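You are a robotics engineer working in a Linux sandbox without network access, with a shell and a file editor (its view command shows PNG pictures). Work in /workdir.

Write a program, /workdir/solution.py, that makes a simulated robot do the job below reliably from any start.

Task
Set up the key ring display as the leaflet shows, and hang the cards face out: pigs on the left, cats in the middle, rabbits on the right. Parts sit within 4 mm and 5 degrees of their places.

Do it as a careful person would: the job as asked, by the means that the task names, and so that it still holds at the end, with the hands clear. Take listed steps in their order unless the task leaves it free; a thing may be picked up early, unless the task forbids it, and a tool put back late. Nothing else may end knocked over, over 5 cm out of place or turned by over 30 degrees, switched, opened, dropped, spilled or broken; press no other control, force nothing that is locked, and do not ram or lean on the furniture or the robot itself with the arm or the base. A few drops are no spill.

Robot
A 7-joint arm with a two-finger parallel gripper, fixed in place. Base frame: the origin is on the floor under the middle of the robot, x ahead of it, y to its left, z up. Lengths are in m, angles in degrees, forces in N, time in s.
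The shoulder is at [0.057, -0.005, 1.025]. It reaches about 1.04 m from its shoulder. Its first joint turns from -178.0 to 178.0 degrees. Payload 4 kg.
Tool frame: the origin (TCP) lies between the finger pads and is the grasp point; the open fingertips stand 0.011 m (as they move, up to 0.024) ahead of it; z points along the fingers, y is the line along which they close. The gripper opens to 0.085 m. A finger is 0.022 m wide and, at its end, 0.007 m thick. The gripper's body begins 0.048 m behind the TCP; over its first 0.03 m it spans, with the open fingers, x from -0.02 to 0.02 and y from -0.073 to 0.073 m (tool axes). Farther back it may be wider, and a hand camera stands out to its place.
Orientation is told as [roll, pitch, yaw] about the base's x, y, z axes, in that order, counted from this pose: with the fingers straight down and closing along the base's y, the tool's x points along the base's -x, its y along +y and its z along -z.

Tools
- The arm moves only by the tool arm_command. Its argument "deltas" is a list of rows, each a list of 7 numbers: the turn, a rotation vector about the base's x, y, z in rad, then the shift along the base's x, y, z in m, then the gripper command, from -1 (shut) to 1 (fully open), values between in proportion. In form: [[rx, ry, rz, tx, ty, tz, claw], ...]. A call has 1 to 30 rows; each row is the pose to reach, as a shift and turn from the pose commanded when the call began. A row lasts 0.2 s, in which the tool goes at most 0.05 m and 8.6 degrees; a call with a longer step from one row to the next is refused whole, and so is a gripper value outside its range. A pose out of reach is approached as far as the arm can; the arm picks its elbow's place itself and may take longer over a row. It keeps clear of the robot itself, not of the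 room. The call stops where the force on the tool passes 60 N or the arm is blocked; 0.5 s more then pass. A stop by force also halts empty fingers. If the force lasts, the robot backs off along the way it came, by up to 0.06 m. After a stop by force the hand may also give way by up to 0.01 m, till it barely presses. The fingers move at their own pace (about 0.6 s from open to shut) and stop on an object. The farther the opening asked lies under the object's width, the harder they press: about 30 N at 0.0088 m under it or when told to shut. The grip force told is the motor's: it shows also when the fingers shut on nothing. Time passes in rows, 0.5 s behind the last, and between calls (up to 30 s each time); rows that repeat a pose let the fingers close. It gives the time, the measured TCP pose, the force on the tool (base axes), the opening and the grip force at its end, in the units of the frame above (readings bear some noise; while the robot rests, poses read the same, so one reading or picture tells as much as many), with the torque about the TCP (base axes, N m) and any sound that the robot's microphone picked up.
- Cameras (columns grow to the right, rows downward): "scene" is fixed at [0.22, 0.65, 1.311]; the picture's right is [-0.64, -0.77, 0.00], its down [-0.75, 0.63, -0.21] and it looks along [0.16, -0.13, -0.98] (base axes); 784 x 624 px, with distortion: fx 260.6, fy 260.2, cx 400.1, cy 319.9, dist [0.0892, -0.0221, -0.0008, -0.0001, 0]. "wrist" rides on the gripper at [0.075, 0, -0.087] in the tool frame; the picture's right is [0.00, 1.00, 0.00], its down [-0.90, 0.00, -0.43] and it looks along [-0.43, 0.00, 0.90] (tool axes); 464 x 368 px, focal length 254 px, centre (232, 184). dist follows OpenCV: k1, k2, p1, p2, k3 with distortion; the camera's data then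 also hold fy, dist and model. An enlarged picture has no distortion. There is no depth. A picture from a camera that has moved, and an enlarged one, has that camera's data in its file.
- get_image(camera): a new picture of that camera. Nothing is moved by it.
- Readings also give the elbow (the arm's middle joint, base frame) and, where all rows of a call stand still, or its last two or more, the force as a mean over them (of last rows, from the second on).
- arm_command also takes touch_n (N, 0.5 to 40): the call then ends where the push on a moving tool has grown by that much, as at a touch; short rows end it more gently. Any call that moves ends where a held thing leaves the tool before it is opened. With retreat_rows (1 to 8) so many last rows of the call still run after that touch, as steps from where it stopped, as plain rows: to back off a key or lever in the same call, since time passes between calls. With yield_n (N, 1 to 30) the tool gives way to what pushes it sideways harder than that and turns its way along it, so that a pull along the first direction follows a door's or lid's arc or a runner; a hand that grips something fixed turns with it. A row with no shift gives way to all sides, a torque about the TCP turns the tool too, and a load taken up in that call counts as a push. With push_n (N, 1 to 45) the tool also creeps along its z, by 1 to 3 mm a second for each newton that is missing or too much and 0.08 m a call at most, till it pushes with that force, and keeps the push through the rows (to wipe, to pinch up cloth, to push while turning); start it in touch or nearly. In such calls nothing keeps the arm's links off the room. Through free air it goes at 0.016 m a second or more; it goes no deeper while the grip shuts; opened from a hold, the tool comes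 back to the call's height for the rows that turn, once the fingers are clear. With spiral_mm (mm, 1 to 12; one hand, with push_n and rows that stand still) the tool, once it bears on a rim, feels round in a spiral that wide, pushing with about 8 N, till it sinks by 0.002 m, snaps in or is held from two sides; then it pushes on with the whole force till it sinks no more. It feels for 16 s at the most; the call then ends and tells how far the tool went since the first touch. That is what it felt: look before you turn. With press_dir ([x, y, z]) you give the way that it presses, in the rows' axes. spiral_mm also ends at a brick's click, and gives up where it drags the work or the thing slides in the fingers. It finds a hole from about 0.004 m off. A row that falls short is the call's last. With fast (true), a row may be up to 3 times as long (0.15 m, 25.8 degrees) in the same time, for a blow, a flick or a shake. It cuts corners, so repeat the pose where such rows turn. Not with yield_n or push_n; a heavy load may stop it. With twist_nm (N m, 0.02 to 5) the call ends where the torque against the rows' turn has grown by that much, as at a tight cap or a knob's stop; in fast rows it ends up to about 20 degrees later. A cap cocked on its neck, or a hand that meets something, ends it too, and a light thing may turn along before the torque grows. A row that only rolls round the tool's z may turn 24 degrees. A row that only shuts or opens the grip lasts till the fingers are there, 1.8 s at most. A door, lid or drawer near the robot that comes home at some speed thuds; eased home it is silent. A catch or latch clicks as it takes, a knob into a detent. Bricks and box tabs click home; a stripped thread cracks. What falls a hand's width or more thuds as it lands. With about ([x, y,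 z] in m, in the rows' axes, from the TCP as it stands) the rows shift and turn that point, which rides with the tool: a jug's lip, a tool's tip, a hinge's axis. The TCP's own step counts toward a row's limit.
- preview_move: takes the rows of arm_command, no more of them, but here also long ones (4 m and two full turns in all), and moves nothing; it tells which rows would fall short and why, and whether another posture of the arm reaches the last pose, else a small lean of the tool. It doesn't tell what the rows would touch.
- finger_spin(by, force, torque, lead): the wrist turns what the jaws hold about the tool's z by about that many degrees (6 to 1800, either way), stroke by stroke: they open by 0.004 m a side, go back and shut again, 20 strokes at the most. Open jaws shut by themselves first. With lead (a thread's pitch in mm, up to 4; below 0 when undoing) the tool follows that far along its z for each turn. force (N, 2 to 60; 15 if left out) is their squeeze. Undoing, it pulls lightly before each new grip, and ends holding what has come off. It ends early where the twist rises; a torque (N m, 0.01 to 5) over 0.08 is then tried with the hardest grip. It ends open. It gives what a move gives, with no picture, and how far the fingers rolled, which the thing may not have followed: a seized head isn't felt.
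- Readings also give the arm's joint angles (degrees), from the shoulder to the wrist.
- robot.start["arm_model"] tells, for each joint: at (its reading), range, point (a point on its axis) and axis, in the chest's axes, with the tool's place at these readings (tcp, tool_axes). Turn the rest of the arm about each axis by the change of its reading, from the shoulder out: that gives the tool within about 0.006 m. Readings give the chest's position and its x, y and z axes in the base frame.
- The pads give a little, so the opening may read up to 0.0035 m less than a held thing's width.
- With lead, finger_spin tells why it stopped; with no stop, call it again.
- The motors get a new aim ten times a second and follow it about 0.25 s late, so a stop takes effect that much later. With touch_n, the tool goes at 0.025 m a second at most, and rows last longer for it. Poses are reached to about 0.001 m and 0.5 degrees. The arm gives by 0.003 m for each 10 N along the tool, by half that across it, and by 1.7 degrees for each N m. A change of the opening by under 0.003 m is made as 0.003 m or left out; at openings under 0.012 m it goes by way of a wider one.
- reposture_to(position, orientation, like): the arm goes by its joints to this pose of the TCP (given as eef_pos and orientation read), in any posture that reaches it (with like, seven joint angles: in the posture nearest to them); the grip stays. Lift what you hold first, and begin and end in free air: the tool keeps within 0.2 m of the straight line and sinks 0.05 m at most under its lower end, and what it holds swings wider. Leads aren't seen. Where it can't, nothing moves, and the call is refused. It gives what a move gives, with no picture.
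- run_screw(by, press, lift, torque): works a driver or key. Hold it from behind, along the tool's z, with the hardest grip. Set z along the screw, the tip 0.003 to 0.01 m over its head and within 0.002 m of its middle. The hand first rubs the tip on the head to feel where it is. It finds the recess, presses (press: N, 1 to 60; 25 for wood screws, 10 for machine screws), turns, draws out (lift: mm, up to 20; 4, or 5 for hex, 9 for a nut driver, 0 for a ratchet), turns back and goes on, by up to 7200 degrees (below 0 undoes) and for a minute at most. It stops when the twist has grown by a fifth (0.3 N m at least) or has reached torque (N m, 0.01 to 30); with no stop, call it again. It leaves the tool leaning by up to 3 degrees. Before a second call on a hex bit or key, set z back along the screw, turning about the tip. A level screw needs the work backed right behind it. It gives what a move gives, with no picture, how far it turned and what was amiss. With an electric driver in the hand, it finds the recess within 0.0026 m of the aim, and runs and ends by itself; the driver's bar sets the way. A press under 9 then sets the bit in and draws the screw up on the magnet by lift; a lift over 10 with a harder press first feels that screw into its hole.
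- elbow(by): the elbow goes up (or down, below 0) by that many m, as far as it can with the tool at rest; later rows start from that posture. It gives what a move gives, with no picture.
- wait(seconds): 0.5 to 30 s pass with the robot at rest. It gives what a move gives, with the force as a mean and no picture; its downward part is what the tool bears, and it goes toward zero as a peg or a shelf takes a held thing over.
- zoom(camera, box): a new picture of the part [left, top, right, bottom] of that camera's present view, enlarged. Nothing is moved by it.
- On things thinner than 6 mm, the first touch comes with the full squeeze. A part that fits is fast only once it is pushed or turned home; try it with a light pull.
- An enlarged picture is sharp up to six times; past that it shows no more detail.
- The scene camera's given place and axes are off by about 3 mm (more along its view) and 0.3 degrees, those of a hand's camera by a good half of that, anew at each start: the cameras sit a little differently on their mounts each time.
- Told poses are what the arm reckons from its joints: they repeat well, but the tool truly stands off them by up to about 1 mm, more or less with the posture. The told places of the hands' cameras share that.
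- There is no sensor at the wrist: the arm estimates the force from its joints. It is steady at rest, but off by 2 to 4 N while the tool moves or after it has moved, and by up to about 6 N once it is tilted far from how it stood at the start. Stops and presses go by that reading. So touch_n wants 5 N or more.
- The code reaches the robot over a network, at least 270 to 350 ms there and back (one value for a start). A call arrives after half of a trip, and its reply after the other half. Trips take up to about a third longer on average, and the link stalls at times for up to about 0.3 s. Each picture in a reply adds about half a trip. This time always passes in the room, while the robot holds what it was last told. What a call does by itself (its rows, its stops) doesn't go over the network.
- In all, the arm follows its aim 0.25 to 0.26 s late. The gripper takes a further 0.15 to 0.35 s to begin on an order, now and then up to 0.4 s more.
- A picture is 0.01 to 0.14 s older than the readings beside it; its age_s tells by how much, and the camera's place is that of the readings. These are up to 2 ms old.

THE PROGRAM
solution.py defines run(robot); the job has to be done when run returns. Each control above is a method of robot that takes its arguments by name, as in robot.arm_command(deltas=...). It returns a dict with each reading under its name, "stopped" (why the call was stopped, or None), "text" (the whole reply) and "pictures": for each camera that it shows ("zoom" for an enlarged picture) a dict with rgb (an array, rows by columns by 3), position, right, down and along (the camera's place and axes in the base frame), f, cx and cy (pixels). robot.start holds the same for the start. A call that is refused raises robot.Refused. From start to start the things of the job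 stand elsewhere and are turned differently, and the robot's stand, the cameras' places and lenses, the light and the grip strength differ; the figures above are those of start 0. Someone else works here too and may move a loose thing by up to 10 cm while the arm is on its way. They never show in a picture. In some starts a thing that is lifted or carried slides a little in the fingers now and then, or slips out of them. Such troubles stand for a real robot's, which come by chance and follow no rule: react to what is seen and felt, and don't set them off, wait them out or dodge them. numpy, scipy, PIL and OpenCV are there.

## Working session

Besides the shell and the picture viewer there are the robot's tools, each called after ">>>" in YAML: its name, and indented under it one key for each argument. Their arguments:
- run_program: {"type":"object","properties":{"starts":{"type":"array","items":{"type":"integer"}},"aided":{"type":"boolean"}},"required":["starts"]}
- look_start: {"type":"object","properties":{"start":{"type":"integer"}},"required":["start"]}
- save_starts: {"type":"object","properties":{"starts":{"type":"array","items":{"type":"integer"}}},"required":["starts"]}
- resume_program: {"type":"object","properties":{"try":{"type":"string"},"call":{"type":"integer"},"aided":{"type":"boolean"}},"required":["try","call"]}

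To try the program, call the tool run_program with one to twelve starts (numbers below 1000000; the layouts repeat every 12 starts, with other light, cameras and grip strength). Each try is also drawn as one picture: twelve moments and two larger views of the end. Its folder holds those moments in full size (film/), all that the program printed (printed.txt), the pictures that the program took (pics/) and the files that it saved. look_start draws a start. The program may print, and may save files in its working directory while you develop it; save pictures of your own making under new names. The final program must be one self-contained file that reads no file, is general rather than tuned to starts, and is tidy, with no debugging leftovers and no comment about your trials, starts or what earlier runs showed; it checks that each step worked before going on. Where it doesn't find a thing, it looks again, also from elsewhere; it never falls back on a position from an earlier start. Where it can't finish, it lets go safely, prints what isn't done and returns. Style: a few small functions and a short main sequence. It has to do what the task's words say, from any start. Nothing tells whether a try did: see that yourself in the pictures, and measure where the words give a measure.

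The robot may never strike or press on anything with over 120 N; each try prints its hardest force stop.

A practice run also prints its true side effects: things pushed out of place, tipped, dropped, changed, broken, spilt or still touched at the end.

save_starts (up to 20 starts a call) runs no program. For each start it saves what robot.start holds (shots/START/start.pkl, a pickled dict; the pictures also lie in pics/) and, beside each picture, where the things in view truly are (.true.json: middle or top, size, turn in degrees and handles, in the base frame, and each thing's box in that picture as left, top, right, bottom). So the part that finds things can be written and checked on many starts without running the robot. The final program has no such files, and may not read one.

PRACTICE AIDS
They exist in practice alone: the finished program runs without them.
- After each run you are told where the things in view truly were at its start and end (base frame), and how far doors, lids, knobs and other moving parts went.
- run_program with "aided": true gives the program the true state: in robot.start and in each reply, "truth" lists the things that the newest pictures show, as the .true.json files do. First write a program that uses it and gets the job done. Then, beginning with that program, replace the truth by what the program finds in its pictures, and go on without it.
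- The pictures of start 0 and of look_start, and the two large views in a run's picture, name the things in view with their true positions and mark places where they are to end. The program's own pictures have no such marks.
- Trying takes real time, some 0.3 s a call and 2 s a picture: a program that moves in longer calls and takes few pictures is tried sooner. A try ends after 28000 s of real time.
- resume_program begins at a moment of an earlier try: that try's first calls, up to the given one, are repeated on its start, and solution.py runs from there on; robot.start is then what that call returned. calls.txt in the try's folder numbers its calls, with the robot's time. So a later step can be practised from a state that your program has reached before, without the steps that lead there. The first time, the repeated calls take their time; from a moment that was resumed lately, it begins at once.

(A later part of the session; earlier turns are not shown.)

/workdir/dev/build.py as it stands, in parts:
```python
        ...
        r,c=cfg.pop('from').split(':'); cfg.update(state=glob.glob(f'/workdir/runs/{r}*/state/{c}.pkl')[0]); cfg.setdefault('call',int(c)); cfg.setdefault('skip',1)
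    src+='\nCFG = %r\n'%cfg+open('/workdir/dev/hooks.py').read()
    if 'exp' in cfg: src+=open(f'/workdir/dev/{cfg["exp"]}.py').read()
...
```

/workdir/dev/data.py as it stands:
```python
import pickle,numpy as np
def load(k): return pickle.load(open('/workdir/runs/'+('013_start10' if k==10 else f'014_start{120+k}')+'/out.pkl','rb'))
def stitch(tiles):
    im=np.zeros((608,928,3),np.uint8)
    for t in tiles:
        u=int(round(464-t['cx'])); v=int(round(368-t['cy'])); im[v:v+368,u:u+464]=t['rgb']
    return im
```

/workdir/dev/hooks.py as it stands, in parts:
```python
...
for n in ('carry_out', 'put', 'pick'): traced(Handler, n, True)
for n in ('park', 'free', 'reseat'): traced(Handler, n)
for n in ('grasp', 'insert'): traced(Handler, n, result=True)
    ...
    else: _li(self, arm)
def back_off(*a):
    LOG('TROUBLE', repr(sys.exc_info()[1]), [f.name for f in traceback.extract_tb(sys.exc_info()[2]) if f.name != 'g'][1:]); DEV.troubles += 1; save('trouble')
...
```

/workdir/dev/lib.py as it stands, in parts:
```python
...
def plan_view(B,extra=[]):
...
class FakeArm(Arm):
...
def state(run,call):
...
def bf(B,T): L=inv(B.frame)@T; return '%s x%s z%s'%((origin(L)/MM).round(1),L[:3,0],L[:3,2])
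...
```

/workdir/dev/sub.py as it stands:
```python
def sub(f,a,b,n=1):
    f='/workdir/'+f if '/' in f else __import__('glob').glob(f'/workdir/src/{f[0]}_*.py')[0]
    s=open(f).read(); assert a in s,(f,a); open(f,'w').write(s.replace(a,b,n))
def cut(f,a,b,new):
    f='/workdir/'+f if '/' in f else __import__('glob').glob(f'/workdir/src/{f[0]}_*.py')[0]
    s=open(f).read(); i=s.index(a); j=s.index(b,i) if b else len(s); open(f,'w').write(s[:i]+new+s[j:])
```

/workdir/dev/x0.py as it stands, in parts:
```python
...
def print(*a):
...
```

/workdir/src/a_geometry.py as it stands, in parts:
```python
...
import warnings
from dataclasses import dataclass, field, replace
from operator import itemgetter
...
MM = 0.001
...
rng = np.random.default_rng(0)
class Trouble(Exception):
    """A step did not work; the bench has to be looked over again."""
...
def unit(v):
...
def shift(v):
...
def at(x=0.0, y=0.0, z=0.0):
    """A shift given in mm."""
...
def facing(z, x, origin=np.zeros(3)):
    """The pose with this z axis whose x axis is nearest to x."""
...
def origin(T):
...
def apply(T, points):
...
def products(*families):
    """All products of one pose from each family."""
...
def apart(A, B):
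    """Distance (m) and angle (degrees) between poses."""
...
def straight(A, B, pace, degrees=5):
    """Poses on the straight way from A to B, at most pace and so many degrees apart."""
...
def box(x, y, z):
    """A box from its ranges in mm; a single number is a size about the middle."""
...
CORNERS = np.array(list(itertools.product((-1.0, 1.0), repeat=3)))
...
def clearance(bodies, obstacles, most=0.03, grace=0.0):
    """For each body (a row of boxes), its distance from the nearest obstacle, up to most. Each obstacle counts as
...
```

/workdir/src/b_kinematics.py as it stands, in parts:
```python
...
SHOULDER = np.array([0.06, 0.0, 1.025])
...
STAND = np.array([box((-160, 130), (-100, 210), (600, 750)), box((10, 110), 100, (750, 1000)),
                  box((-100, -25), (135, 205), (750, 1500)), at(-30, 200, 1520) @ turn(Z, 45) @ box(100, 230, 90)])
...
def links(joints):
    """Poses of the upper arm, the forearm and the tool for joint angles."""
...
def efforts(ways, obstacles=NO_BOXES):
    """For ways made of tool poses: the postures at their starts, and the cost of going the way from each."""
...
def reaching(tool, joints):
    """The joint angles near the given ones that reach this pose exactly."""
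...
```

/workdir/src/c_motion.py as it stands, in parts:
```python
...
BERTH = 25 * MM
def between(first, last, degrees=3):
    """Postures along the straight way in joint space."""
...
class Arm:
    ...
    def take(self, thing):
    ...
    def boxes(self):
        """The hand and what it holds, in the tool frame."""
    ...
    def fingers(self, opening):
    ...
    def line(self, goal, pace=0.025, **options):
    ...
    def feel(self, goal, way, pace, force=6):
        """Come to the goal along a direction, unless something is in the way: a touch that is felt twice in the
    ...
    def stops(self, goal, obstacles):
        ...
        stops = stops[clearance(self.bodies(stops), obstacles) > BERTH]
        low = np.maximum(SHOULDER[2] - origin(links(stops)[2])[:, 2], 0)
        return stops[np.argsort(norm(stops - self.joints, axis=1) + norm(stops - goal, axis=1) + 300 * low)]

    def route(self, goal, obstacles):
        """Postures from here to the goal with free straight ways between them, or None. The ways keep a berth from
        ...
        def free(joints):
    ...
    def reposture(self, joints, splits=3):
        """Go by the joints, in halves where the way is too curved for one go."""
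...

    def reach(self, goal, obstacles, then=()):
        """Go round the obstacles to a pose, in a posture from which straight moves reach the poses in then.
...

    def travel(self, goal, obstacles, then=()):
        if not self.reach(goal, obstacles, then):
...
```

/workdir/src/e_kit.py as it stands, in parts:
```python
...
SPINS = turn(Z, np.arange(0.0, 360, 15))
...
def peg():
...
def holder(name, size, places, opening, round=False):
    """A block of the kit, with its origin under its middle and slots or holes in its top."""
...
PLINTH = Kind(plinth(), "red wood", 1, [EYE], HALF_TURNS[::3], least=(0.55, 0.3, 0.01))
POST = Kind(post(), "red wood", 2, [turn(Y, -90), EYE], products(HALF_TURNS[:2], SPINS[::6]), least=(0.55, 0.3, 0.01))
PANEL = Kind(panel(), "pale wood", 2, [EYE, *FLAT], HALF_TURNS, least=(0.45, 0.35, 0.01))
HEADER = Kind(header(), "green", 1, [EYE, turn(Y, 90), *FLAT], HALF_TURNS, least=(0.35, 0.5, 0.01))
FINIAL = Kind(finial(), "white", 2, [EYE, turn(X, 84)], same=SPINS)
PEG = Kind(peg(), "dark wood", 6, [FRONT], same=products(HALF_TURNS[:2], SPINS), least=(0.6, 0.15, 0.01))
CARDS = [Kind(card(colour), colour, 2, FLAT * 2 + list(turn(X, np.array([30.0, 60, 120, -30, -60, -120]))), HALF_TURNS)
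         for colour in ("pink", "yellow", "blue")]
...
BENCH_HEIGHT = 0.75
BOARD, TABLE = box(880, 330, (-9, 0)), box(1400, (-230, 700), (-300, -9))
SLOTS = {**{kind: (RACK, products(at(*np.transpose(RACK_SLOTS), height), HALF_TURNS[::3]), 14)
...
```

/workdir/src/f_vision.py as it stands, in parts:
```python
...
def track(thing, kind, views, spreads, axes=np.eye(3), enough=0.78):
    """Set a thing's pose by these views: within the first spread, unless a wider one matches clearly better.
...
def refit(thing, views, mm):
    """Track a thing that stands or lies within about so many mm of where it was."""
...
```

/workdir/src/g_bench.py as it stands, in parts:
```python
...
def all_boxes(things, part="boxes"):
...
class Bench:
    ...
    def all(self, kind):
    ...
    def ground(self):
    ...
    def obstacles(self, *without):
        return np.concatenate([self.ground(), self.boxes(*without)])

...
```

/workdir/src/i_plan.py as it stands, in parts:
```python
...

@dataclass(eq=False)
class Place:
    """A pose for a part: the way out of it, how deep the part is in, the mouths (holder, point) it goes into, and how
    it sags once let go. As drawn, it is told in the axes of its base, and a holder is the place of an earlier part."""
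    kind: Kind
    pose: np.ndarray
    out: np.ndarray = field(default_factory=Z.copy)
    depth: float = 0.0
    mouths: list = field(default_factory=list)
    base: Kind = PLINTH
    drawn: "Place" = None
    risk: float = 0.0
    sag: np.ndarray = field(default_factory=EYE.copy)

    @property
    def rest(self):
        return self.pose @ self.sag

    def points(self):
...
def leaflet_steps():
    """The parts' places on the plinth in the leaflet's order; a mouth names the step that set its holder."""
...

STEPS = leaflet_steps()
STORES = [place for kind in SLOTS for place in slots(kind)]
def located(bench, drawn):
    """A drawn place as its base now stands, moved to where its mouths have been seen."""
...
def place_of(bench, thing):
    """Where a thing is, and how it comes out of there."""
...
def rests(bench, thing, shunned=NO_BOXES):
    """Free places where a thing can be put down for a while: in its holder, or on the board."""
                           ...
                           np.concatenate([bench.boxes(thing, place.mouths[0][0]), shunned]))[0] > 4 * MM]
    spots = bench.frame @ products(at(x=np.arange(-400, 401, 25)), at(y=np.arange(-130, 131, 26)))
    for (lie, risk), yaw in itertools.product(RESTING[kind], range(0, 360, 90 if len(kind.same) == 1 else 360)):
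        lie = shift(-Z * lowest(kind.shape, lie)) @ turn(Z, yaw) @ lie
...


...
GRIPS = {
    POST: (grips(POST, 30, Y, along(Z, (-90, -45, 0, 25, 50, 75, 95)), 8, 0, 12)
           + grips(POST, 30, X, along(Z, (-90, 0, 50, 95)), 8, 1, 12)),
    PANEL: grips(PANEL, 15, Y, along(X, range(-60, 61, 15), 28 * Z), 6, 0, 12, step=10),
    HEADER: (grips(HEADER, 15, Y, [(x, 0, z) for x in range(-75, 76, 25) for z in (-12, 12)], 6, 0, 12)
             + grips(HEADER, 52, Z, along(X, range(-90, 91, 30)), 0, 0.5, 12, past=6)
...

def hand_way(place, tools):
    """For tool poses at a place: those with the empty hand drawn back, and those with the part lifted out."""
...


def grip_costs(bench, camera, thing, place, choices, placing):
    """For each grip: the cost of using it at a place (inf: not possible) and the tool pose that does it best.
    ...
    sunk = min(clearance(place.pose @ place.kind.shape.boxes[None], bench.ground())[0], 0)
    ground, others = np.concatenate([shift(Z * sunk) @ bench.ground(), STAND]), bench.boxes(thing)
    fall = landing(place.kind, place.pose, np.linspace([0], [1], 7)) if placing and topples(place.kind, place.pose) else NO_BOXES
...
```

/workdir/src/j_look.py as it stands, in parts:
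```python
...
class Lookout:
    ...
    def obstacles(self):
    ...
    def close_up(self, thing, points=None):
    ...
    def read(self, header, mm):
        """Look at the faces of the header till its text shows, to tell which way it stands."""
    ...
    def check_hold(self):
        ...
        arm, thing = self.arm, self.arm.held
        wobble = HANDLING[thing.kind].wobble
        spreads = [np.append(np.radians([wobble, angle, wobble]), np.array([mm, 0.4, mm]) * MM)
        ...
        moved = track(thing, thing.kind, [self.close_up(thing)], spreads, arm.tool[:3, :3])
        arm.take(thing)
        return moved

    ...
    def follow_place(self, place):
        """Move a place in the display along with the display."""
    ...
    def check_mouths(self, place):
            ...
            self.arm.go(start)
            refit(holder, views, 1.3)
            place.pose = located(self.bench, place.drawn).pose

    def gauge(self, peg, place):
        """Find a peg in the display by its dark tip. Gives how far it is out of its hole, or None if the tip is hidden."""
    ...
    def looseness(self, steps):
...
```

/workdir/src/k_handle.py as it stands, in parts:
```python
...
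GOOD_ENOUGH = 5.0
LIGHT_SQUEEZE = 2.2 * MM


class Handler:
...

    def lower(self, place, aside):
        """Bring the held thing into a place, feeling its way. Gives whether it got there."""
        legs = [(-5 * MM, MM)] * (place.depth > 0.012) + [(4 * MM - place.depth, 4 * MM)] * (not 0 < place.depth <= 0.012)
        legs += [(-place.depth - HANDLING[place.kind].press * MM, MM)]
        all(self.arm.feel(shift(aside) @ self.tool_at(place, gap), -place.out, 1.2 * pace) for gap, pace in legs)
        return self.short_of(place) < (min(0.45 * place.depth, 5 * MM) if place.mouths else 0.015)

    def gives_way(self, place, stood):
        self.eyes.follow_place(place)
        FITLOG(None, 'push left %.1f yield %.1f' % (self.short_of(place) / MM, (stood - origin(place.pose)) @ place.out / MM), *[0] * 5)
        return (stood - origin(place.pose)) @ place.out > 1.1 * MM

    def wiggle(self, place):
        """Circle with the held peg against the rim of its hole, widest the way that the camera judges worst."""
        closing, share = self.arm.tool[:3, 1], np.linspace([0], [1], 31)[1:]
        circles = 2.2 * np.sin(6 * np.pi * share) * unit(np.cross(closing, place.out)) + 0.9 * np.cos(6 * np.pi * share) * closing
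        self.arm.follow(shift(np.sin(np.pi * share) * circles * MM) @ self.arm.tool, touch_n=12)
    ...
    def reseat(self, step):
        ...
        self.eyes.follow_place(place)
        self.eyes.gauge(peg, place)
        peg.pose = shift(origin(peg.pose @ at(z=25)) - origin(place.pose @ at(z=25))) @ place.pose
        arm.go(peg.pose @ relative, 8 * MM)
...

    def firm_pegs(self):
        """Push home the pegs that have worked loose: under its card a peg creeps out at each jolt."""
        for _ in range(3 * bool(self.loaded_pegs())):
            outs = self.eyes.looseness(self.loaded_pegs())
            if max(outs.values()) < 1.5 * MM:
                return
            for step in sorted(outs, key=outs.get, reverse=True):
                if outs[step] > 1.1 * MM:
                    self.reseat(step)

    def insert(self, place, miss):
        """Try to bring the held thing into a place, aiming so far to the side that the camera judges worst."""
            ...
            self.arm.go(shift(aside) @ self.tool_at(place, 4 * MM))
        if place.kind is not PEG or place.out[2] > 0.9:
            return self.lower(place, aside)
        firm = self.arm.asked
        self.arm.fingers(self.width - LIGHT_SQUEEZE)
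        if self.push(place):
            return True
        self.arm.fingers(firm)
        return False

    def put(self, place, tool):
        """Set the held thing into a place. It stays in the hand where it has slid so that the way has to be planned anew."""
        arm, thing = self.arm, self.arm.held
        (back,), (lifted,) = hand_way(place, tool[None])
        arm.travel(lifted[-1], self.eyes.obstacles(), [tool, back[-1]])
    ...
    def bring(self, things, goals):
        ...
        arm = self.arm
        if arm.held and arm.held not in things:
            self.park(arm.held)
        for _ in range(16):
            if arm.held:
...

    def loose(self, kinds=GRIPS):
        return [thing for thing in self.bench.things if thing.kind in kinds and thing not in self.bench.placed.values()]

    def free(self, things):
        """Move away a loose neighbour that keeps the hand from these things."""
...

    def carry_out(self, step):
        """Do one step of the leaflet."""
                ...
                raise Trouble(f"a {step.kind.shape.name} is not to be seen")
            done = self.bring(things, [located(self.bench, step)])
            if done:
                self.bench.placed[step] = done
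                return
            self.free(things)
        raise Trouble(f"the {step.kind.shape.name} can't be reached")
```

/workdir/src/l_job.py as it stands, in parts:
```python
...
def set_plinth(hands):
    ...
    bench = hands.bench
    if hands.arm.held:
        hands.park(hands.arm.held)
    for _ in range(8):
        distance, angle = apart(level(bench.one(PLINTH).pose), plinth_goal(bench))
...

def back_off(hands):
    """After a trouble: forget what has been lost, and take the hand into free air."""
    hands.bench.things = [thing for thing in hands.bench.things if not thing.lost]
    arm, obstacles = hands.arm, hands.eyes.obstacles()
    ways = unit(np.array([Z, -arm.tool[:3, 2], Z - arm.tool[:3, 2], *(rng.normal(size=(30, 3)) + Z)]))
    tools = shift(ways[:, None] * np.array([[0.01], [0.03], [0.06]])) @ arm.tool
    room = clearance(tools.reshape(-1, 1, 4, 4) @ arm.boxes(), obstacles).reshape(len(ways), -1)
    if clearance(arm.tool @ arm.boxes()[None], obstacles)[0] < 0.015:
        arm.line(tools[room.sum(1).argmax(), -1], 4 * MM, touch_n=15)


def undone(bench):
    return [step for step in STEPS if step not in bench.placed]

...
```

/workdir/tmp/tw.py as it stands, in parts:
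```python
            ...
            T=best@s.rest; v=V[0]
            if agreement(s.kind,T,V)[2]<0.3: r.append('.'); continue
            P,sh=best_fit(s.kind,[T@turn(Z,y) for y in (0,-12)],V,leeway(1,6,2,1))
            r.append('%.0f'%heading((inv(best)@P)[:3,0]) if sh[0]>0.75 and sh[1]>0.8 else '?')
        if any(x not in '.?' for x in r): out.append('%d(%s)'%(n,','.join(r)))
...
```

```bash
cd /workdir; export OMP_NUM_THREADS=1 OPENBLAS_NUM_THREADS=1; sed -i 's/r=\[\]$/r=[]; V[0].screen(V[0].scr[:7])/' tmp/tw.py; python tmp/tw.py 053_start0 690 600 1335 > tmp/o1 & python tmp/tw.py 053_start2 569 420 938 > tmp/o2; wait; cat tmp/o1 tmp/o2
```

```text
carry_out step12 carry_out step13 carry_out step14 carry_out step15 reseat step8 reseat step8 carry_out step16 yield 5.0 yield 5.3 yield 3.8 reseat step9 reseat step10 reseat step8 reseat step10 reseat step9 carry_out step17 carry_out step18 reseat step15 reseat step8 reseat step14 reseat step9 reseat step10 reseat step8 reseat step15 reseat step14 carry_out step19 reseat step9 reseat step8 reseat step10 reseat step14
reseat step8 carry_out step12 carry_out step13 carry_out step14 carry_out step15 TROUBLE Trouble('a carry_out step15 carry_out step16 TROUBLE Trouble('a carry_out step16 reseat step8 reseat step9 reseat step10 reseat step8 reseat step10 reseat step8 reseat step9 carry_out step17
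```

```bash
cd /workdir; export OMP_NUM_THREADS=1 OPENBLAS_NUM_THREADS=1; sed -i 's/\[2\]<0.3:/[2]<0.09:/; s/sh\[0\]>0.75 and sh\[1\]>0.8/sh[0]>0.7 and sh[1]>0.7/; s/out.append(.. ..join(l.split()\[2:4\].*/out.append(l.split()[2][:3]+l.split()[3][4:] if "yield" not in l else "YIELD")/' tmp/tw.py; python tmp/tw.py 053_start0 690 600 1335 > tmp/o1 & python tmp/tw.py 053_start2 569 420 938 > tmp/o2; wait; cat tmp/o1 tmp/o2
```

```text
601(-1,?,?) 605(-1,?,?) carry_out step12 627(-1,?,?) 640(-1,-1,?) 644(-1,-1,?) carry_out step13 668(.,-1,?) 681(.,-1,-1) 686(-1,-1,-1) carry_out step14 707(-1,-1,.) 716(-1,.,.) 718(-1,.,.) 720(-1,.,.) 722(-1,.,.) 725(-1,-1,.) 728(-1,-1,.) 734(-1,-1,-1) carry_out step15 776(-1,-1,-1) reseat step8 782(-1,-1,.) 787(-5,.,.) 791(-4,-1,-0) reseat step8 798(-4,-1,.) 803(-7,.,.) 807(-6,-1,-1) carry_out step16 yield 5.0 yield 5.3 yield 3.8 871(-5,-0,0) 876(-6,-1,-0) reseat step9 880(-5,-1,-0) 885(-5,-6,.) 887(-5,-7,.) reseat step10 892(.,-6,1) 897(.,-6,-4) 899(.,-6,-5) reseat step8 904(-5,-7,.) 909(-9,.,.) 911(-9,.,.) 915(-7,-7,-6) reseat step10 921(.,-6,-6) 926(.,-6,-11) reseat step9 931(-8,-7,-12) 936(-8,-12,.) 938(-8,-11,.) 942(-8,-11,-11) carry_out step17 989(?,?,-11) 1002(-8,-11,.) 1006(-9,-11,-12) 1012(-8,-11,-12) carry_out step18 1060(-8,?,-12) 1073(.,-11,.) 1077(-8,-11,-11) reseat step15 1085(-8,-11,.) reseat step8 1098(-8,-10,.) 1103(-12,.,.) 1105(-12,.,.) reseat step14 1110(-12,.,.) 1122(-12,-10,.) 1132(-12,-10,-11) 1136(-12,-10,-11) reseat step9 1143(-12,-10,-11) 1148(-12,-15,.) reseat step10 1153(.,-15,-10) 1158(.,-15,-14) reseat step8 1163(-12,-15,.) 1168(-15,.,.) 1170(-16,.,.) 1174(.,-15,-15) 1181(-17,-15,-15) reseat step15 1187(-17,-14,.) reseat step14 1199(-16,.,.) carry_out step19 1249(?,?,-14) 1267(-15,-13,-14) 1275(-15,-13,-14) reseat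 step9 1281(-15,-13,-14) 1286(-15,-16,.) 1288(-15,-16,.) reseat step8 1293(-15,-15,.) 1298(-18,.,.) 1300(-18,.,.) reseat step10 1305(.,-16,-13) 1310(.,-15,-13) reseat step14 1315(-17,.,.)
420(-0,?,?) 423(-0,?,?) reseat step8 427(-0,?,.) 432(-2,.,.) 436(-4,?,?) carry_out step12 466(-3,-0,?) 469(-4,-1,?) carry_out step13 490(.,-0,?) 503(-4,-0,-1) 509(-3,-0,-1) carry_out step14 530(-4,-1,.) 539(-4,.,.) 541(-4,.,.) 548(-4,?,.) 552(-4,-0,-1) carry_out step15 TROUBLE Trouble('a 604(-3,-0,-1) 607(-4,-1,-1) 612(-4,-1,-1) 616(.,-0,-0) 620(-4,-0,?) 624(-4,-0,-1) carry_out step15 713(-3,-0,-0) carry_out step16 TROUBLE Trouble('a 753(-4,-0,-0) 756(-2,0,-1) 760(-3,.,.) 764(?,0,-1) 769(-4,-1,-1) carry_out step16 846(-3,-0,-0) reseat step8 852(-4,-1,.) 857(-5,.,.) reseat step9 862(-4,-0,?) 867(-4,-4,.) 869(-4,-3,.) reseat step10 874(.,-2,0) 879(.,-2,-5) 883(-4,-3,-6) reseat step8 889(-4,-2,.) 894(-8,.,.) 896(-8,.,.) reseat step10 901(.,-3,-6) 906(.,-2,-9) 908(.,-2,-9) 912(-7,-3,-9) reseat step8 918(-7,-3,.) 923(-14,.,.) 925(-14,.,.) reseat step9 930(-14,-2,-9) 935(-13,-7,.) carry_out step17
```

```bash
cd /workdir; (awk '$1>=811 && $1<=866' runs/053_start0/log.txt; awk '$1>=948 && $1<=966' runs/053_start11/log.txt;  awk '$1>=462 && $1<=477' runs/053_start0/log.txt) | grep -v "plinth\|arm_command\|grasp" | sed -E 's/ [0-9]+s / /' | cut -c1-100
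```

```text
811 PEGS [-8.1 86] 85 [-9.2 86] 85 [-9.6 86] 85 [-8.8 170] 83 [-9.2 170] 84
811 carry_out step16 peg
811 pick peg[263 -62 32] x[1 0 0] z[0 0 1] grip8@[1 0 16] z[0.7 0 -0.7] x[-0.7 0 -0.7] 
817 fit#258 peg [0.88 0.79] [-0.1 0.1 4.8] [1.7 0.1 0.2] ERR [1 -0.1 0]
820 fit#259 peg [0.88 0.8] [-0.1 0.1 1] [0 0.1 0] ERR [1 0 0]
825 fit#260 peg [0.86 0.97] [0.5 -0.1 -0.6] [-0.1 -0.4 0.9] ERR [0.7 0 0.6]
825 put step16 peg[62 -19 187] x[1 0 0] z[0 -1 0.2] 
829 fit#261 peg [0.84 0.55] [-0.9 -0.1 0.9] [-0.6 0 -0.3] ERR [0 -0.4 0]
834 fit#263 panel [0.87 0.89] [0.2 -0.1 0] [0 0.4 1] ERR [0.2 0 0.1]
836 fit#264 peg [0.83 0.87] [-0.1 0 0.2] [-2 0.7 -0.7] ERR [0.4 -2.1 1.9]
841 push left 13.9 yield 5.0
843 push left 13.6 yield 5.3
844 insert 0.0 -> False left 13.7 
850 fit#269 panel [0.89 0.84] [-0.1 0.2 0] [-0.3 0 0.8] ERR [-0.1 -0.5 -0.1]
852 fit#270 peg [0.83 0.89] [-0.1 0 0.2] [0.7 0.3 0.5] ERR [0 -0.9 0.7]
857 push left 12.5 yield 3.8
859 push left 8.2 yield -0.0
861 push left 2.2 yield -0.0
863 push left 1.1 yield -0.2
863 insert 1.3 -> True left 1.1 
948 fit#322 peg [0.81 0.99] [-0.9 0 0.9] [-0.5 -0.3 -1.1] ERR [-1.1 0.1 2.5]
948 put step15 peg[3 77 188] x[1 0 0] z[0 -1 0.2] 
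952 fit#323 peg [0.72 0.75] [-0.1 0.1 0.2] [-0.4 1.3 -1.3] ERR [-0.5 -2.3 0.3]
952 fit#324 peg [0.68 0.88] [0.2 -0.1 -0.1] [-6.3 1 2.9] ERR [-2.9 -3.2 -7.6]
952 fit#325 peg [0.74 0.88] [0.5 -8.8 -0.5] [-3.5 1 15.9] ERR [-4.3 -1.1 -13.2]
957 fit#327 panel [0.91 0.94] [0.4 -0.2 0] [-0.3 0.8 -0.2] ERR [0.3 0.1 -0.3]
959 fit#328 peg [0.87 0.8] [0.4 0 -0.4] [2.4 -0.8 1.2] ERR [0.5 -0.3 -0.3]
964 push left 9.7 yield 2.0
966 push left 7.7 yield 0.2
463 fit#135 peg [0.86 0.89] [-0.1 0 0] [0.2 0.8 -0.1] ERR [-0.7 -0.6 -0.6]
468 push left 7.5 yield -0.0
470 push left 3.4 yield -0.1
472 push left 0.2 yield -0.1
474 push left -0.0 yield 0.3
476 push left 2.2 yield 3.9
476 insert 0.0 -> True left 2.2 
```

```bash
cd /workdir; export OMP_NUM_THREADS=1 OPENBLAS_NUM_THREADS=1
cat > tmp/t.py <<'E'
exec(open('dev/lib.py').read())
h=state('053_start7',43); arm=h.arm; b=h.bench
for i in range(2):
    way,grip,itw=drag_plan(b)
    zone = np.concatenate([way[::4] @ box(310, 145, 60), [way[-1] @ box(330, (-150, 80), 60)]])
    for t in itw:
        c=grip_costs(b,h.camera,t,place_of(b,t),GRIPS[t.kind],False)[0]; R=rests(b,t,zone)
        print(t.kind.shape.name,bf(b,t.pose),np.isfinite(c).sum(),len(R),len(rests(b,t)))
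cv2.imwrite('tmp/a.png',cv2.resize(plan_view(b,[(z,(200,0,200)) for z in zone]),None,fx=2,fy=2))
E
python tmp/t.py
```

```text
yellow card [144.  -16.7   1.7] x[-0.75  0.66 -0.01] z[-0.66 -0.75 -0.01] 55 0 16
yellow card [144.  -16.7   1.7] x[-0.75  0.66 -0.01] z[-0.66 -0.75 -0.01] 55 0 16
```

View /workdir/tmp/a.png

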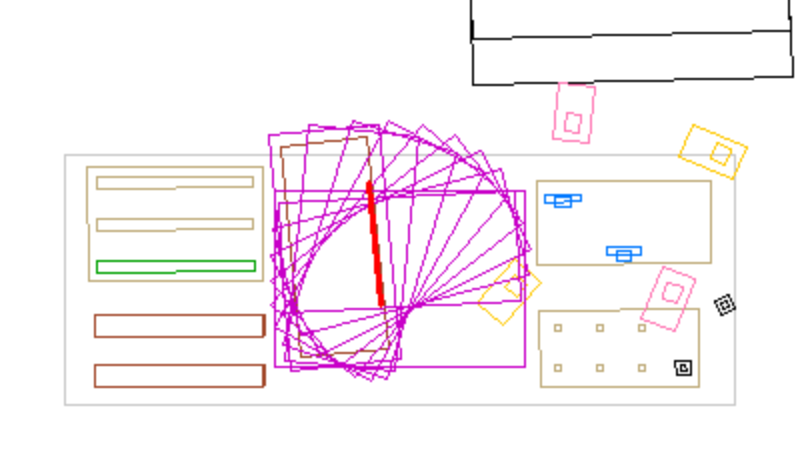

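```bash
cd /workdir; export OMP_NUM_THREADS=1 OPENBLAS_NUM_THREADS=1; head -22 src/a_geometry.py; cat > tmp/e.py <<'E'
exec(open('dev/sub.py').read())
# A routes
sub('e','BOARD, TABLE = ','WALLS = np.array([box((-900, -540), 2000, (0, 1500)), box(2000, (330, 700), (0, 1500)), box((680, 900), 2000, (0, 1500))])\nBOARD, TABLE = ')
sub('g','return np.concatenate([self.ground(), self.boxes(*without)])','return np.concatenate([self.ground(), self.frame @ WALLS, self.boxes(*without)])')
sub('i','np.concatenate([shift(Z * sunk) @ bench.ground(), STAND])','np.concatenate([shift(Z * sunk) @ bench.ground(), bench.frame @ WALLS, STAND])')
sub('c','''        low = np.maximum(SHOULDER[2] - origin(links(stops)[2])[:, 2], 0)
        return stops[np.argsort(norm(stops - self.joints, axis=1) + norm(stops - goal, axis=1) + 300 * low)]
''','''        detour = sum(norm(stops - end, axis=1) + 400 * apart(links(stops)[2], links(end)[2])[0] for end in (self.joints, goal))
        return stops[np.argsort(detour)]
''')
cut('c','    def reach(self','    def travel','''    def clear_of(self, tool, obstacles):
        """A pose with room all round, as near to this one as a straight way out leads."""
        ways = unit(np.array([Z, -tool[:3, 2], Z - tool[:3, 2], *(rng.normal(size=(30, 3)) + Z - tool[:3, 2])]))
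        lengths = np.arange(13) * 0.01
        tools = (shift(ways[:, None] * lengths[:, None]) @ tool).reshape(-1, 1, 4, 4)
        room = clearance(tools @ self.boxes(), obstacles, 1.5 * BERTH).reshape(len(ways), -1)
        if room[0, 0] > BERTH:
            return tool
        worth = room - 0.1 * lengths - 0.004 * np.minimum(efforts(tools)[1].min(1), 99).reshape(room.shape)
        worth[np.minimum.accumulate(room, 1) < room[0, 0] - MM] = -np.inf
        return tool if worth.max() < worth[0, 0] + 3 * MM else tools[worth.argmax(), 0]

    def leave(self, obstacles):
        if (outside := self.clear_of(self.tool, obstacles)) is not self.tool:
            self.line(outside, 0.012)

    def reach(self, goal, obstacles, then=()):
        """Go round the obstacles to a pose, in a posture from which straight moves reach the poses in then.
        Gives whether there is a way."""
        self.leave(obstacles)
        outside = self.clear_of(goal, obstacles)
        (joints,), (cost,) = efforts(np.array([[outside, goal, *then]]), obstacles)
        cost += 0.004 * np.abs(joints - self.joints).max(1)
        for best in np.argsort(cost)[:min(5, np.isfinite(cost).sum())]:
            stops = self.route(reaching(outside, joints[best]), np.concatenate([obstacles, STAND]))
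            if stops and all(self.reposture(stop) for stop in stops):
                if outside is not goal:
                    self.go(goal, 0.012)
                return True
        return False

''')
# B hold
cut('i','@dataclass\nclass Handling','def hand_way','''@dataclass
class Handling:
    """How many mm under its width a thing is gripped and past its seat it is pressed, by how many mm the empty hand
    draws back and the thing is lifted out, and how far a look may correct its pose in the fingers (degrees about, and
    mm along: the way across the line of sight, the fingers' closing line, and the line of sight)."""
    squeeze: float = 9
    press: float = 3
    back: float = 70
    lift: float = 40
    doubt: tuple = (0.3, 0.4, 0.3, 1, 0.4, 1)


HANDLING = {PLINTH: Handling(), POST: Handling(), PANEL: Handling(), HEADER: Handling(),
            FINIAL: Handling(6, 2.5, doubt=(0.1, 0.05, 0.1, 0.8, 0.3, 0.15)), PEG: Handling(doubt=(0.3, 0.4, 0.3, 0.8, 0.3, 0.15)),
            **{kind: Handling(5, 0.3, 45, 26, (3, 0.4, 3, 1, 0.4, 1)) for kind in CARDS}}


''')
cut('j','        wobble = HANDLING[thing.kind].wobble','        arm.take(thing)','''        close = HANDLING[thing.kind].doubt * np.repeat([np.radians(1), MM], 3)
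        spreads = [close] + [np.append(close[:3] * [1, swing, 1], [mm * MM, close[4], mm * MM]) for swing, mm in ((5, 4), (25, 10))]
        sight = origin(thing.pose) - origin(arm.tool @ self.camera.lens)
        axes = facing(sight, np.cross(arm.tool[:3, 1], sight))[:3, :3]
        moved = track(thing, thing.kind, [self.close_up(thing)], spreads, axes)
''')
# C panels
cut('k','    def lower(self','    def gives_way','''    def lower(self, place, aside):
        """Bring the held thing into a place, feeling its way. Gives whether it got there."""
        legs = [(-5 * MM, MM)] * (place.depth > 0.012) + [(4 * MM - place.depth, 4 * MM)] * (not 0 < place.depth <= 0.012)
        legs += [(-place.depth - HANDLING[place.kind].press * MM, MM)]
        all(self.arm.feel(shift(aside) @ self.tool_at(place, gap), -place.out, 1.2 * pace) for gap, pace in legs)
        return self.short_of(place) < (min(0.45 * place.depth, 5 * MM) if place.mouths else 0.015)

    def slide(self, place, aside):
        """Let the held panel down its grooves, with a light grip that keeps it from jamming. Gives whether it got so
        near its seat that it will sink there by itself."""
        if self.arm.feel(shift(aside) @ self.tool_at(place, -8 * MM), -place.out, 1.5 * MM):
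            self.arm.fingers(self.width - 3 * MM)
            self.arm.feel(shift(aside) @ self.tool_at(place, -place.depth - 3 * MM), -place.out, 3 * MM, 9)
        return self.short_of(place) < 0.02

''')
sub('k','''        self.eyes.follow_place(place)
        stood = origin(place.pose)
''','''        self.eyes.follow_place(place)
        stood = origin(place.pose)
''')
cut('k','        if place.kind is not PEG or place.out[2] > 0.9:','    def put(self','''        firm = self.arm.asked
        if place.kind is PEG and place.drawn in STEPS:
            self.arm.fingers(self.width - LIGHT_SQUEEZE)
            done = self.push(place)
        else:
            done = (self.slide if place.depth > 0.05 else self.lower)(place, aside)
        if not done and self.arm.asked != firm:
            self.arm.fingers(firm)
        return done

''')
sub('j','''            refit(holder, views, 1.3)
''','''            with suppress(Trouble) if holder.kind is POST else nullcontext():
                refit(holder, views, 1.3)
''')
sub('a','from dataclasses','from contextlib import nullcontext, suppress\nfrom dataclasses')
# D pegs
cut('k','    def firm_pegs','    def insert','''    def firm_pegs(self):
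        """Push home the pegs that two looks show to be well out: under its card a peg creeps out at each jolt."""
        first = self.eyes.looseness(self.loaded_pegs())
        second = self.eyes.looseness([step for step in first if first[step] > LOOSE])
        for step in second:
            if first[step] + second[step] > 2 * LOOSE:
                self.reseat(step)

''')
sub('k','LIGHT_SQUEEZE = 2.2 * MM\n','LIGHT_SQUEEZE = 2.2 * MM\nLOOSE = 2.4 * MM\n')
sub('k','''        self.eyes.gauge(peg, place)
        peg.pose = shift(''','''        if self.eyes.gauge(peg, place) is None:
            return
        peg.pose = shift(''')
# E
sub('l','box(330, (-150, 80), 60)','box(320, (-90, 80), 60)')
# F
sub('i','''    spots = bench.frame @ products(at(x=np.arange(-400, 401, 25)), at(y=np.arange(-130, 131, 26)))
''','''    spots = bench.frame @ SPOTS
''')
sub('i','STEPS = leaflet_steps()','SPOTS = products(at(x=np.arange(-400, 401, 25)), at(y=np.arange(-130, 131, 26)))\nSTEPS = leaflet_steps()')
sub('k','''        if arm.held and arm.held not in things:
            self.park(arm.held)
''','')
sub('l','''    if hands.arm.held:
        hands.park(hands.arm.held)
''','')
sub('k','    def loose(self','''    def set_down(self, thing):
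        """Lower the held thing onto the freest spot of the board, however it sits in the fingers, and let go."""
        arm, bench = self.arm, self.bench
        tools = products(bench.frame @ SPOTS[::2], SPINS[::3], facing(-Z, X))
        tools = shift(Z * (bench.frame[2, 3] - apply(tools[0] @ arm.boxes(), CORNERS)[..., 2].min())) @ tools
        worth = clearance(tools[:, None] @ arm.boxes(), bench.boxes(thing), 0.06) - 0.02 * efforts(tools[:, None])[1].min(1)
        worth -= 0.1 * norm(origin(tools) - origin(bench.frame), axis=1)
        for tool in tools[np.argsort(-worth)[:8]]:
            if arm.reach(shift(0.05 * Z) @ tool, self.eyes.obstacles(), [tool]):
                arm.feel(shift(-0.03 * Z) @ tool, -Z, 3 * MM)
                self.withdraw(thing.kind)
                bench.things.remove(thing)
                return

    def loose(self''')
cut('l','def back_off','def undone','''def back_off(hands):
    """After a trouble: take the hand into free air, put down what it holds, and forget what has been lost."""
    arm, bench = hands.arm, hands.bench
    for put_down in (hands.park, hands.set_down, hands.set_down):
        with suppress(Trouble):
            bench.things = [thing for thing in bench.things if not thing.lost]
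            if (outside := arm.clear_of(arm.tool, hands.eyes.obstacles())) is not arm.tool:
                arm.line(outside, 4 * MM, touch_n=15)
            if arm.held:
                put_down(arm.held)


''')
# G
cut('k','    def free(self','    def carry_out','''    def free(self, things, goal):
        """Move away a loose neighbour that keeps the hand from these things or from their goal."""
        bodies = np.concatenate([all_boxes(things), goal.pose @ goal.kind.shape.boxes])
        zones = shift(np.array([origin(thing.pose) for thing in (*things, goal)])) @ box(160, 160, 400)
        others = [other for other in self.loose() if other not in things and clearance(other.boxes[None], zones)[0] < 0]
        others.sort(key=lambda other: clearance(other.boxes[None], bodies, 0.1)[0])
        if not any(self.park(other, zones) for other in others):
            raise Trouble(f"the {things[0].kind.shape.name} can't be reached")

''')
sub('k','''            done = self.bring(things, [located(self.bench, step)])
''','''            goal = located(self.bench, step)
            done = self.bring(things, [goal])
''')
sub('k','self.free(things)','self.free(things, goal)')
sub('dev/hooks.py',"for n in ('park', 'free', 'reseat')","for n in ('park', 'free', 'reseat', 'set_down')")
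E
python tmp/e.py; python dev/build.py troubles=5 limit=4200; cat > tmp/t.py <<'E'
exec(open('dev/lib.py').read())
N=[]
def rp(s,q,splits=3):
    way=origin(links(between(s.joints,q))[2]); N.append('rep%.0f'%(norm(np.diff(way,axis=0),axis=1).sum()/MM)); s.joints,s.tool=q,links(q)[2]; return True
def go(s,T,pace=0,**k):
    N.append('go%.0f'%(apart(s.tool,T)[0]/MM))
    for P in straight(s.tool,T,0.01): s.joints=reaching(P,s.joints)
    s.tool=T
FakeArm.reposture,FakeArm.go,FakeArm.line=rp,go,go
FakeArm.feel=lambda *a:True; FakeArm.fingers=lambda *a:True
for run,c in [('053_start5',88),('053_start5',41),('053_start5',162),('053_start5',232),('053_start2',973),('053_start2',569),('053_start11',1231),('053_start4',319)]:
    h=state(run,c); arm=h.arm; b=h.bench; st=[s for s in undone(b) if s.kind is arm.held.kind][0]
    place,tool=h.plan_put([located(b,st)]); (back,),(lifted,)=hand_way(place,tool[None]); N.clear(); t=time.time()
    print(run,c,arm.held.kind.shape.name,arm.reach(lifted[-1],h.eyes.obstacles(),[tool,back[-1]]),N,round(time.time()-t,1))
N.clear(); h.set_down(arm.held); print(N,bf(b,arm.tool))
h=state('053_start5',189); arm=h.arm; b=h.bench; th,g,tool=h.plan_pick(h.loose([PANEL]),[located(b,STEPS[4])]); (back,),(lifted,)=hand_way(place_of(b,th),tool[None]); N.clear()
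print(arm.reach(back[-1],b.obstacles(),[tool,lifted[-1]]),N)
E
python tmp/t.py
```

```text
"""Sets up the key ring display from its kit and hangs the cards.

Every part is a small model (edges, colours, boxes, grips). Its pose is found by fitting that model to pictures;
a grip is chosen that suits both where the part lies and where it goes, with a rest in between where none does.
Poses are 4x4 matrices in the base frame. A box is the pose that maps the cube from -1 to 1 onto it.
"""
import copy
import itertools
import warnings
from dataclasses import dataclass, field, replace
from operator import itemgetter

import cv2
import numpy as np
from numpy.linalg import inv, norm
from scipy.spatial.transform import Rotation

MM = 0.001
X, Y, Z = np.eye(3)
EYE = np.eye(4)
rng = np.random.default_rng(0)

053_start5 88 post True ['rep155', 'rep305', 'rep437', 'rep205'] 1.2
053_start5 41 post True ['go20', 'rep30', 'rep23', 'rep159', 'rep172', 'rep22'] 0.5
053_start5 162 panel True ['rep132', 'rep141', 'rep127'] 0.2
053_start5 232 panel True ['rep120', 'rep133', 'rep184'] 0.3
053_start2 973 pink card True ['go20', 'rep72', 'rep584', 'rep62'] 0.5
053_start2 569 peg True ['rep228', 'rep106'] 0.3
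053_start11 1231 blue card True ['go30', 'rep127', 'rep143', 'rep253', 'rep75', 'go50'] 0.6
053_start4 319 finial True ['rep220', 'rep221', 'rep237', 'rep58', 'go20'] 0.4
['go20', 'rep66', 'rep221', 'rep106', 'go70'] [ -25.  -104.   159.1] x[-0.  1. -0.] z[ 0. -0. -1.]
True ['go30', 'rep104', 'rep185', 'rep125', 'go40']
```

```bash
cd /workdir; du -sh runs; df -h . | tail -1; rm -rf runs/0[0-4][0-9]_*/pics.bak; (nohup sh -c 'for i in $(seq 60); do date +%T; free -m | sed -n 2p; uptime; ps -eo rss,pcpu,comm --sort=-rss | head -4; sleep 60; done' > tmp/mon.txt 2>&1 &)
```

```text
3.3G	runs
/dev/vda        252G  4.8G   77G   6% /
```

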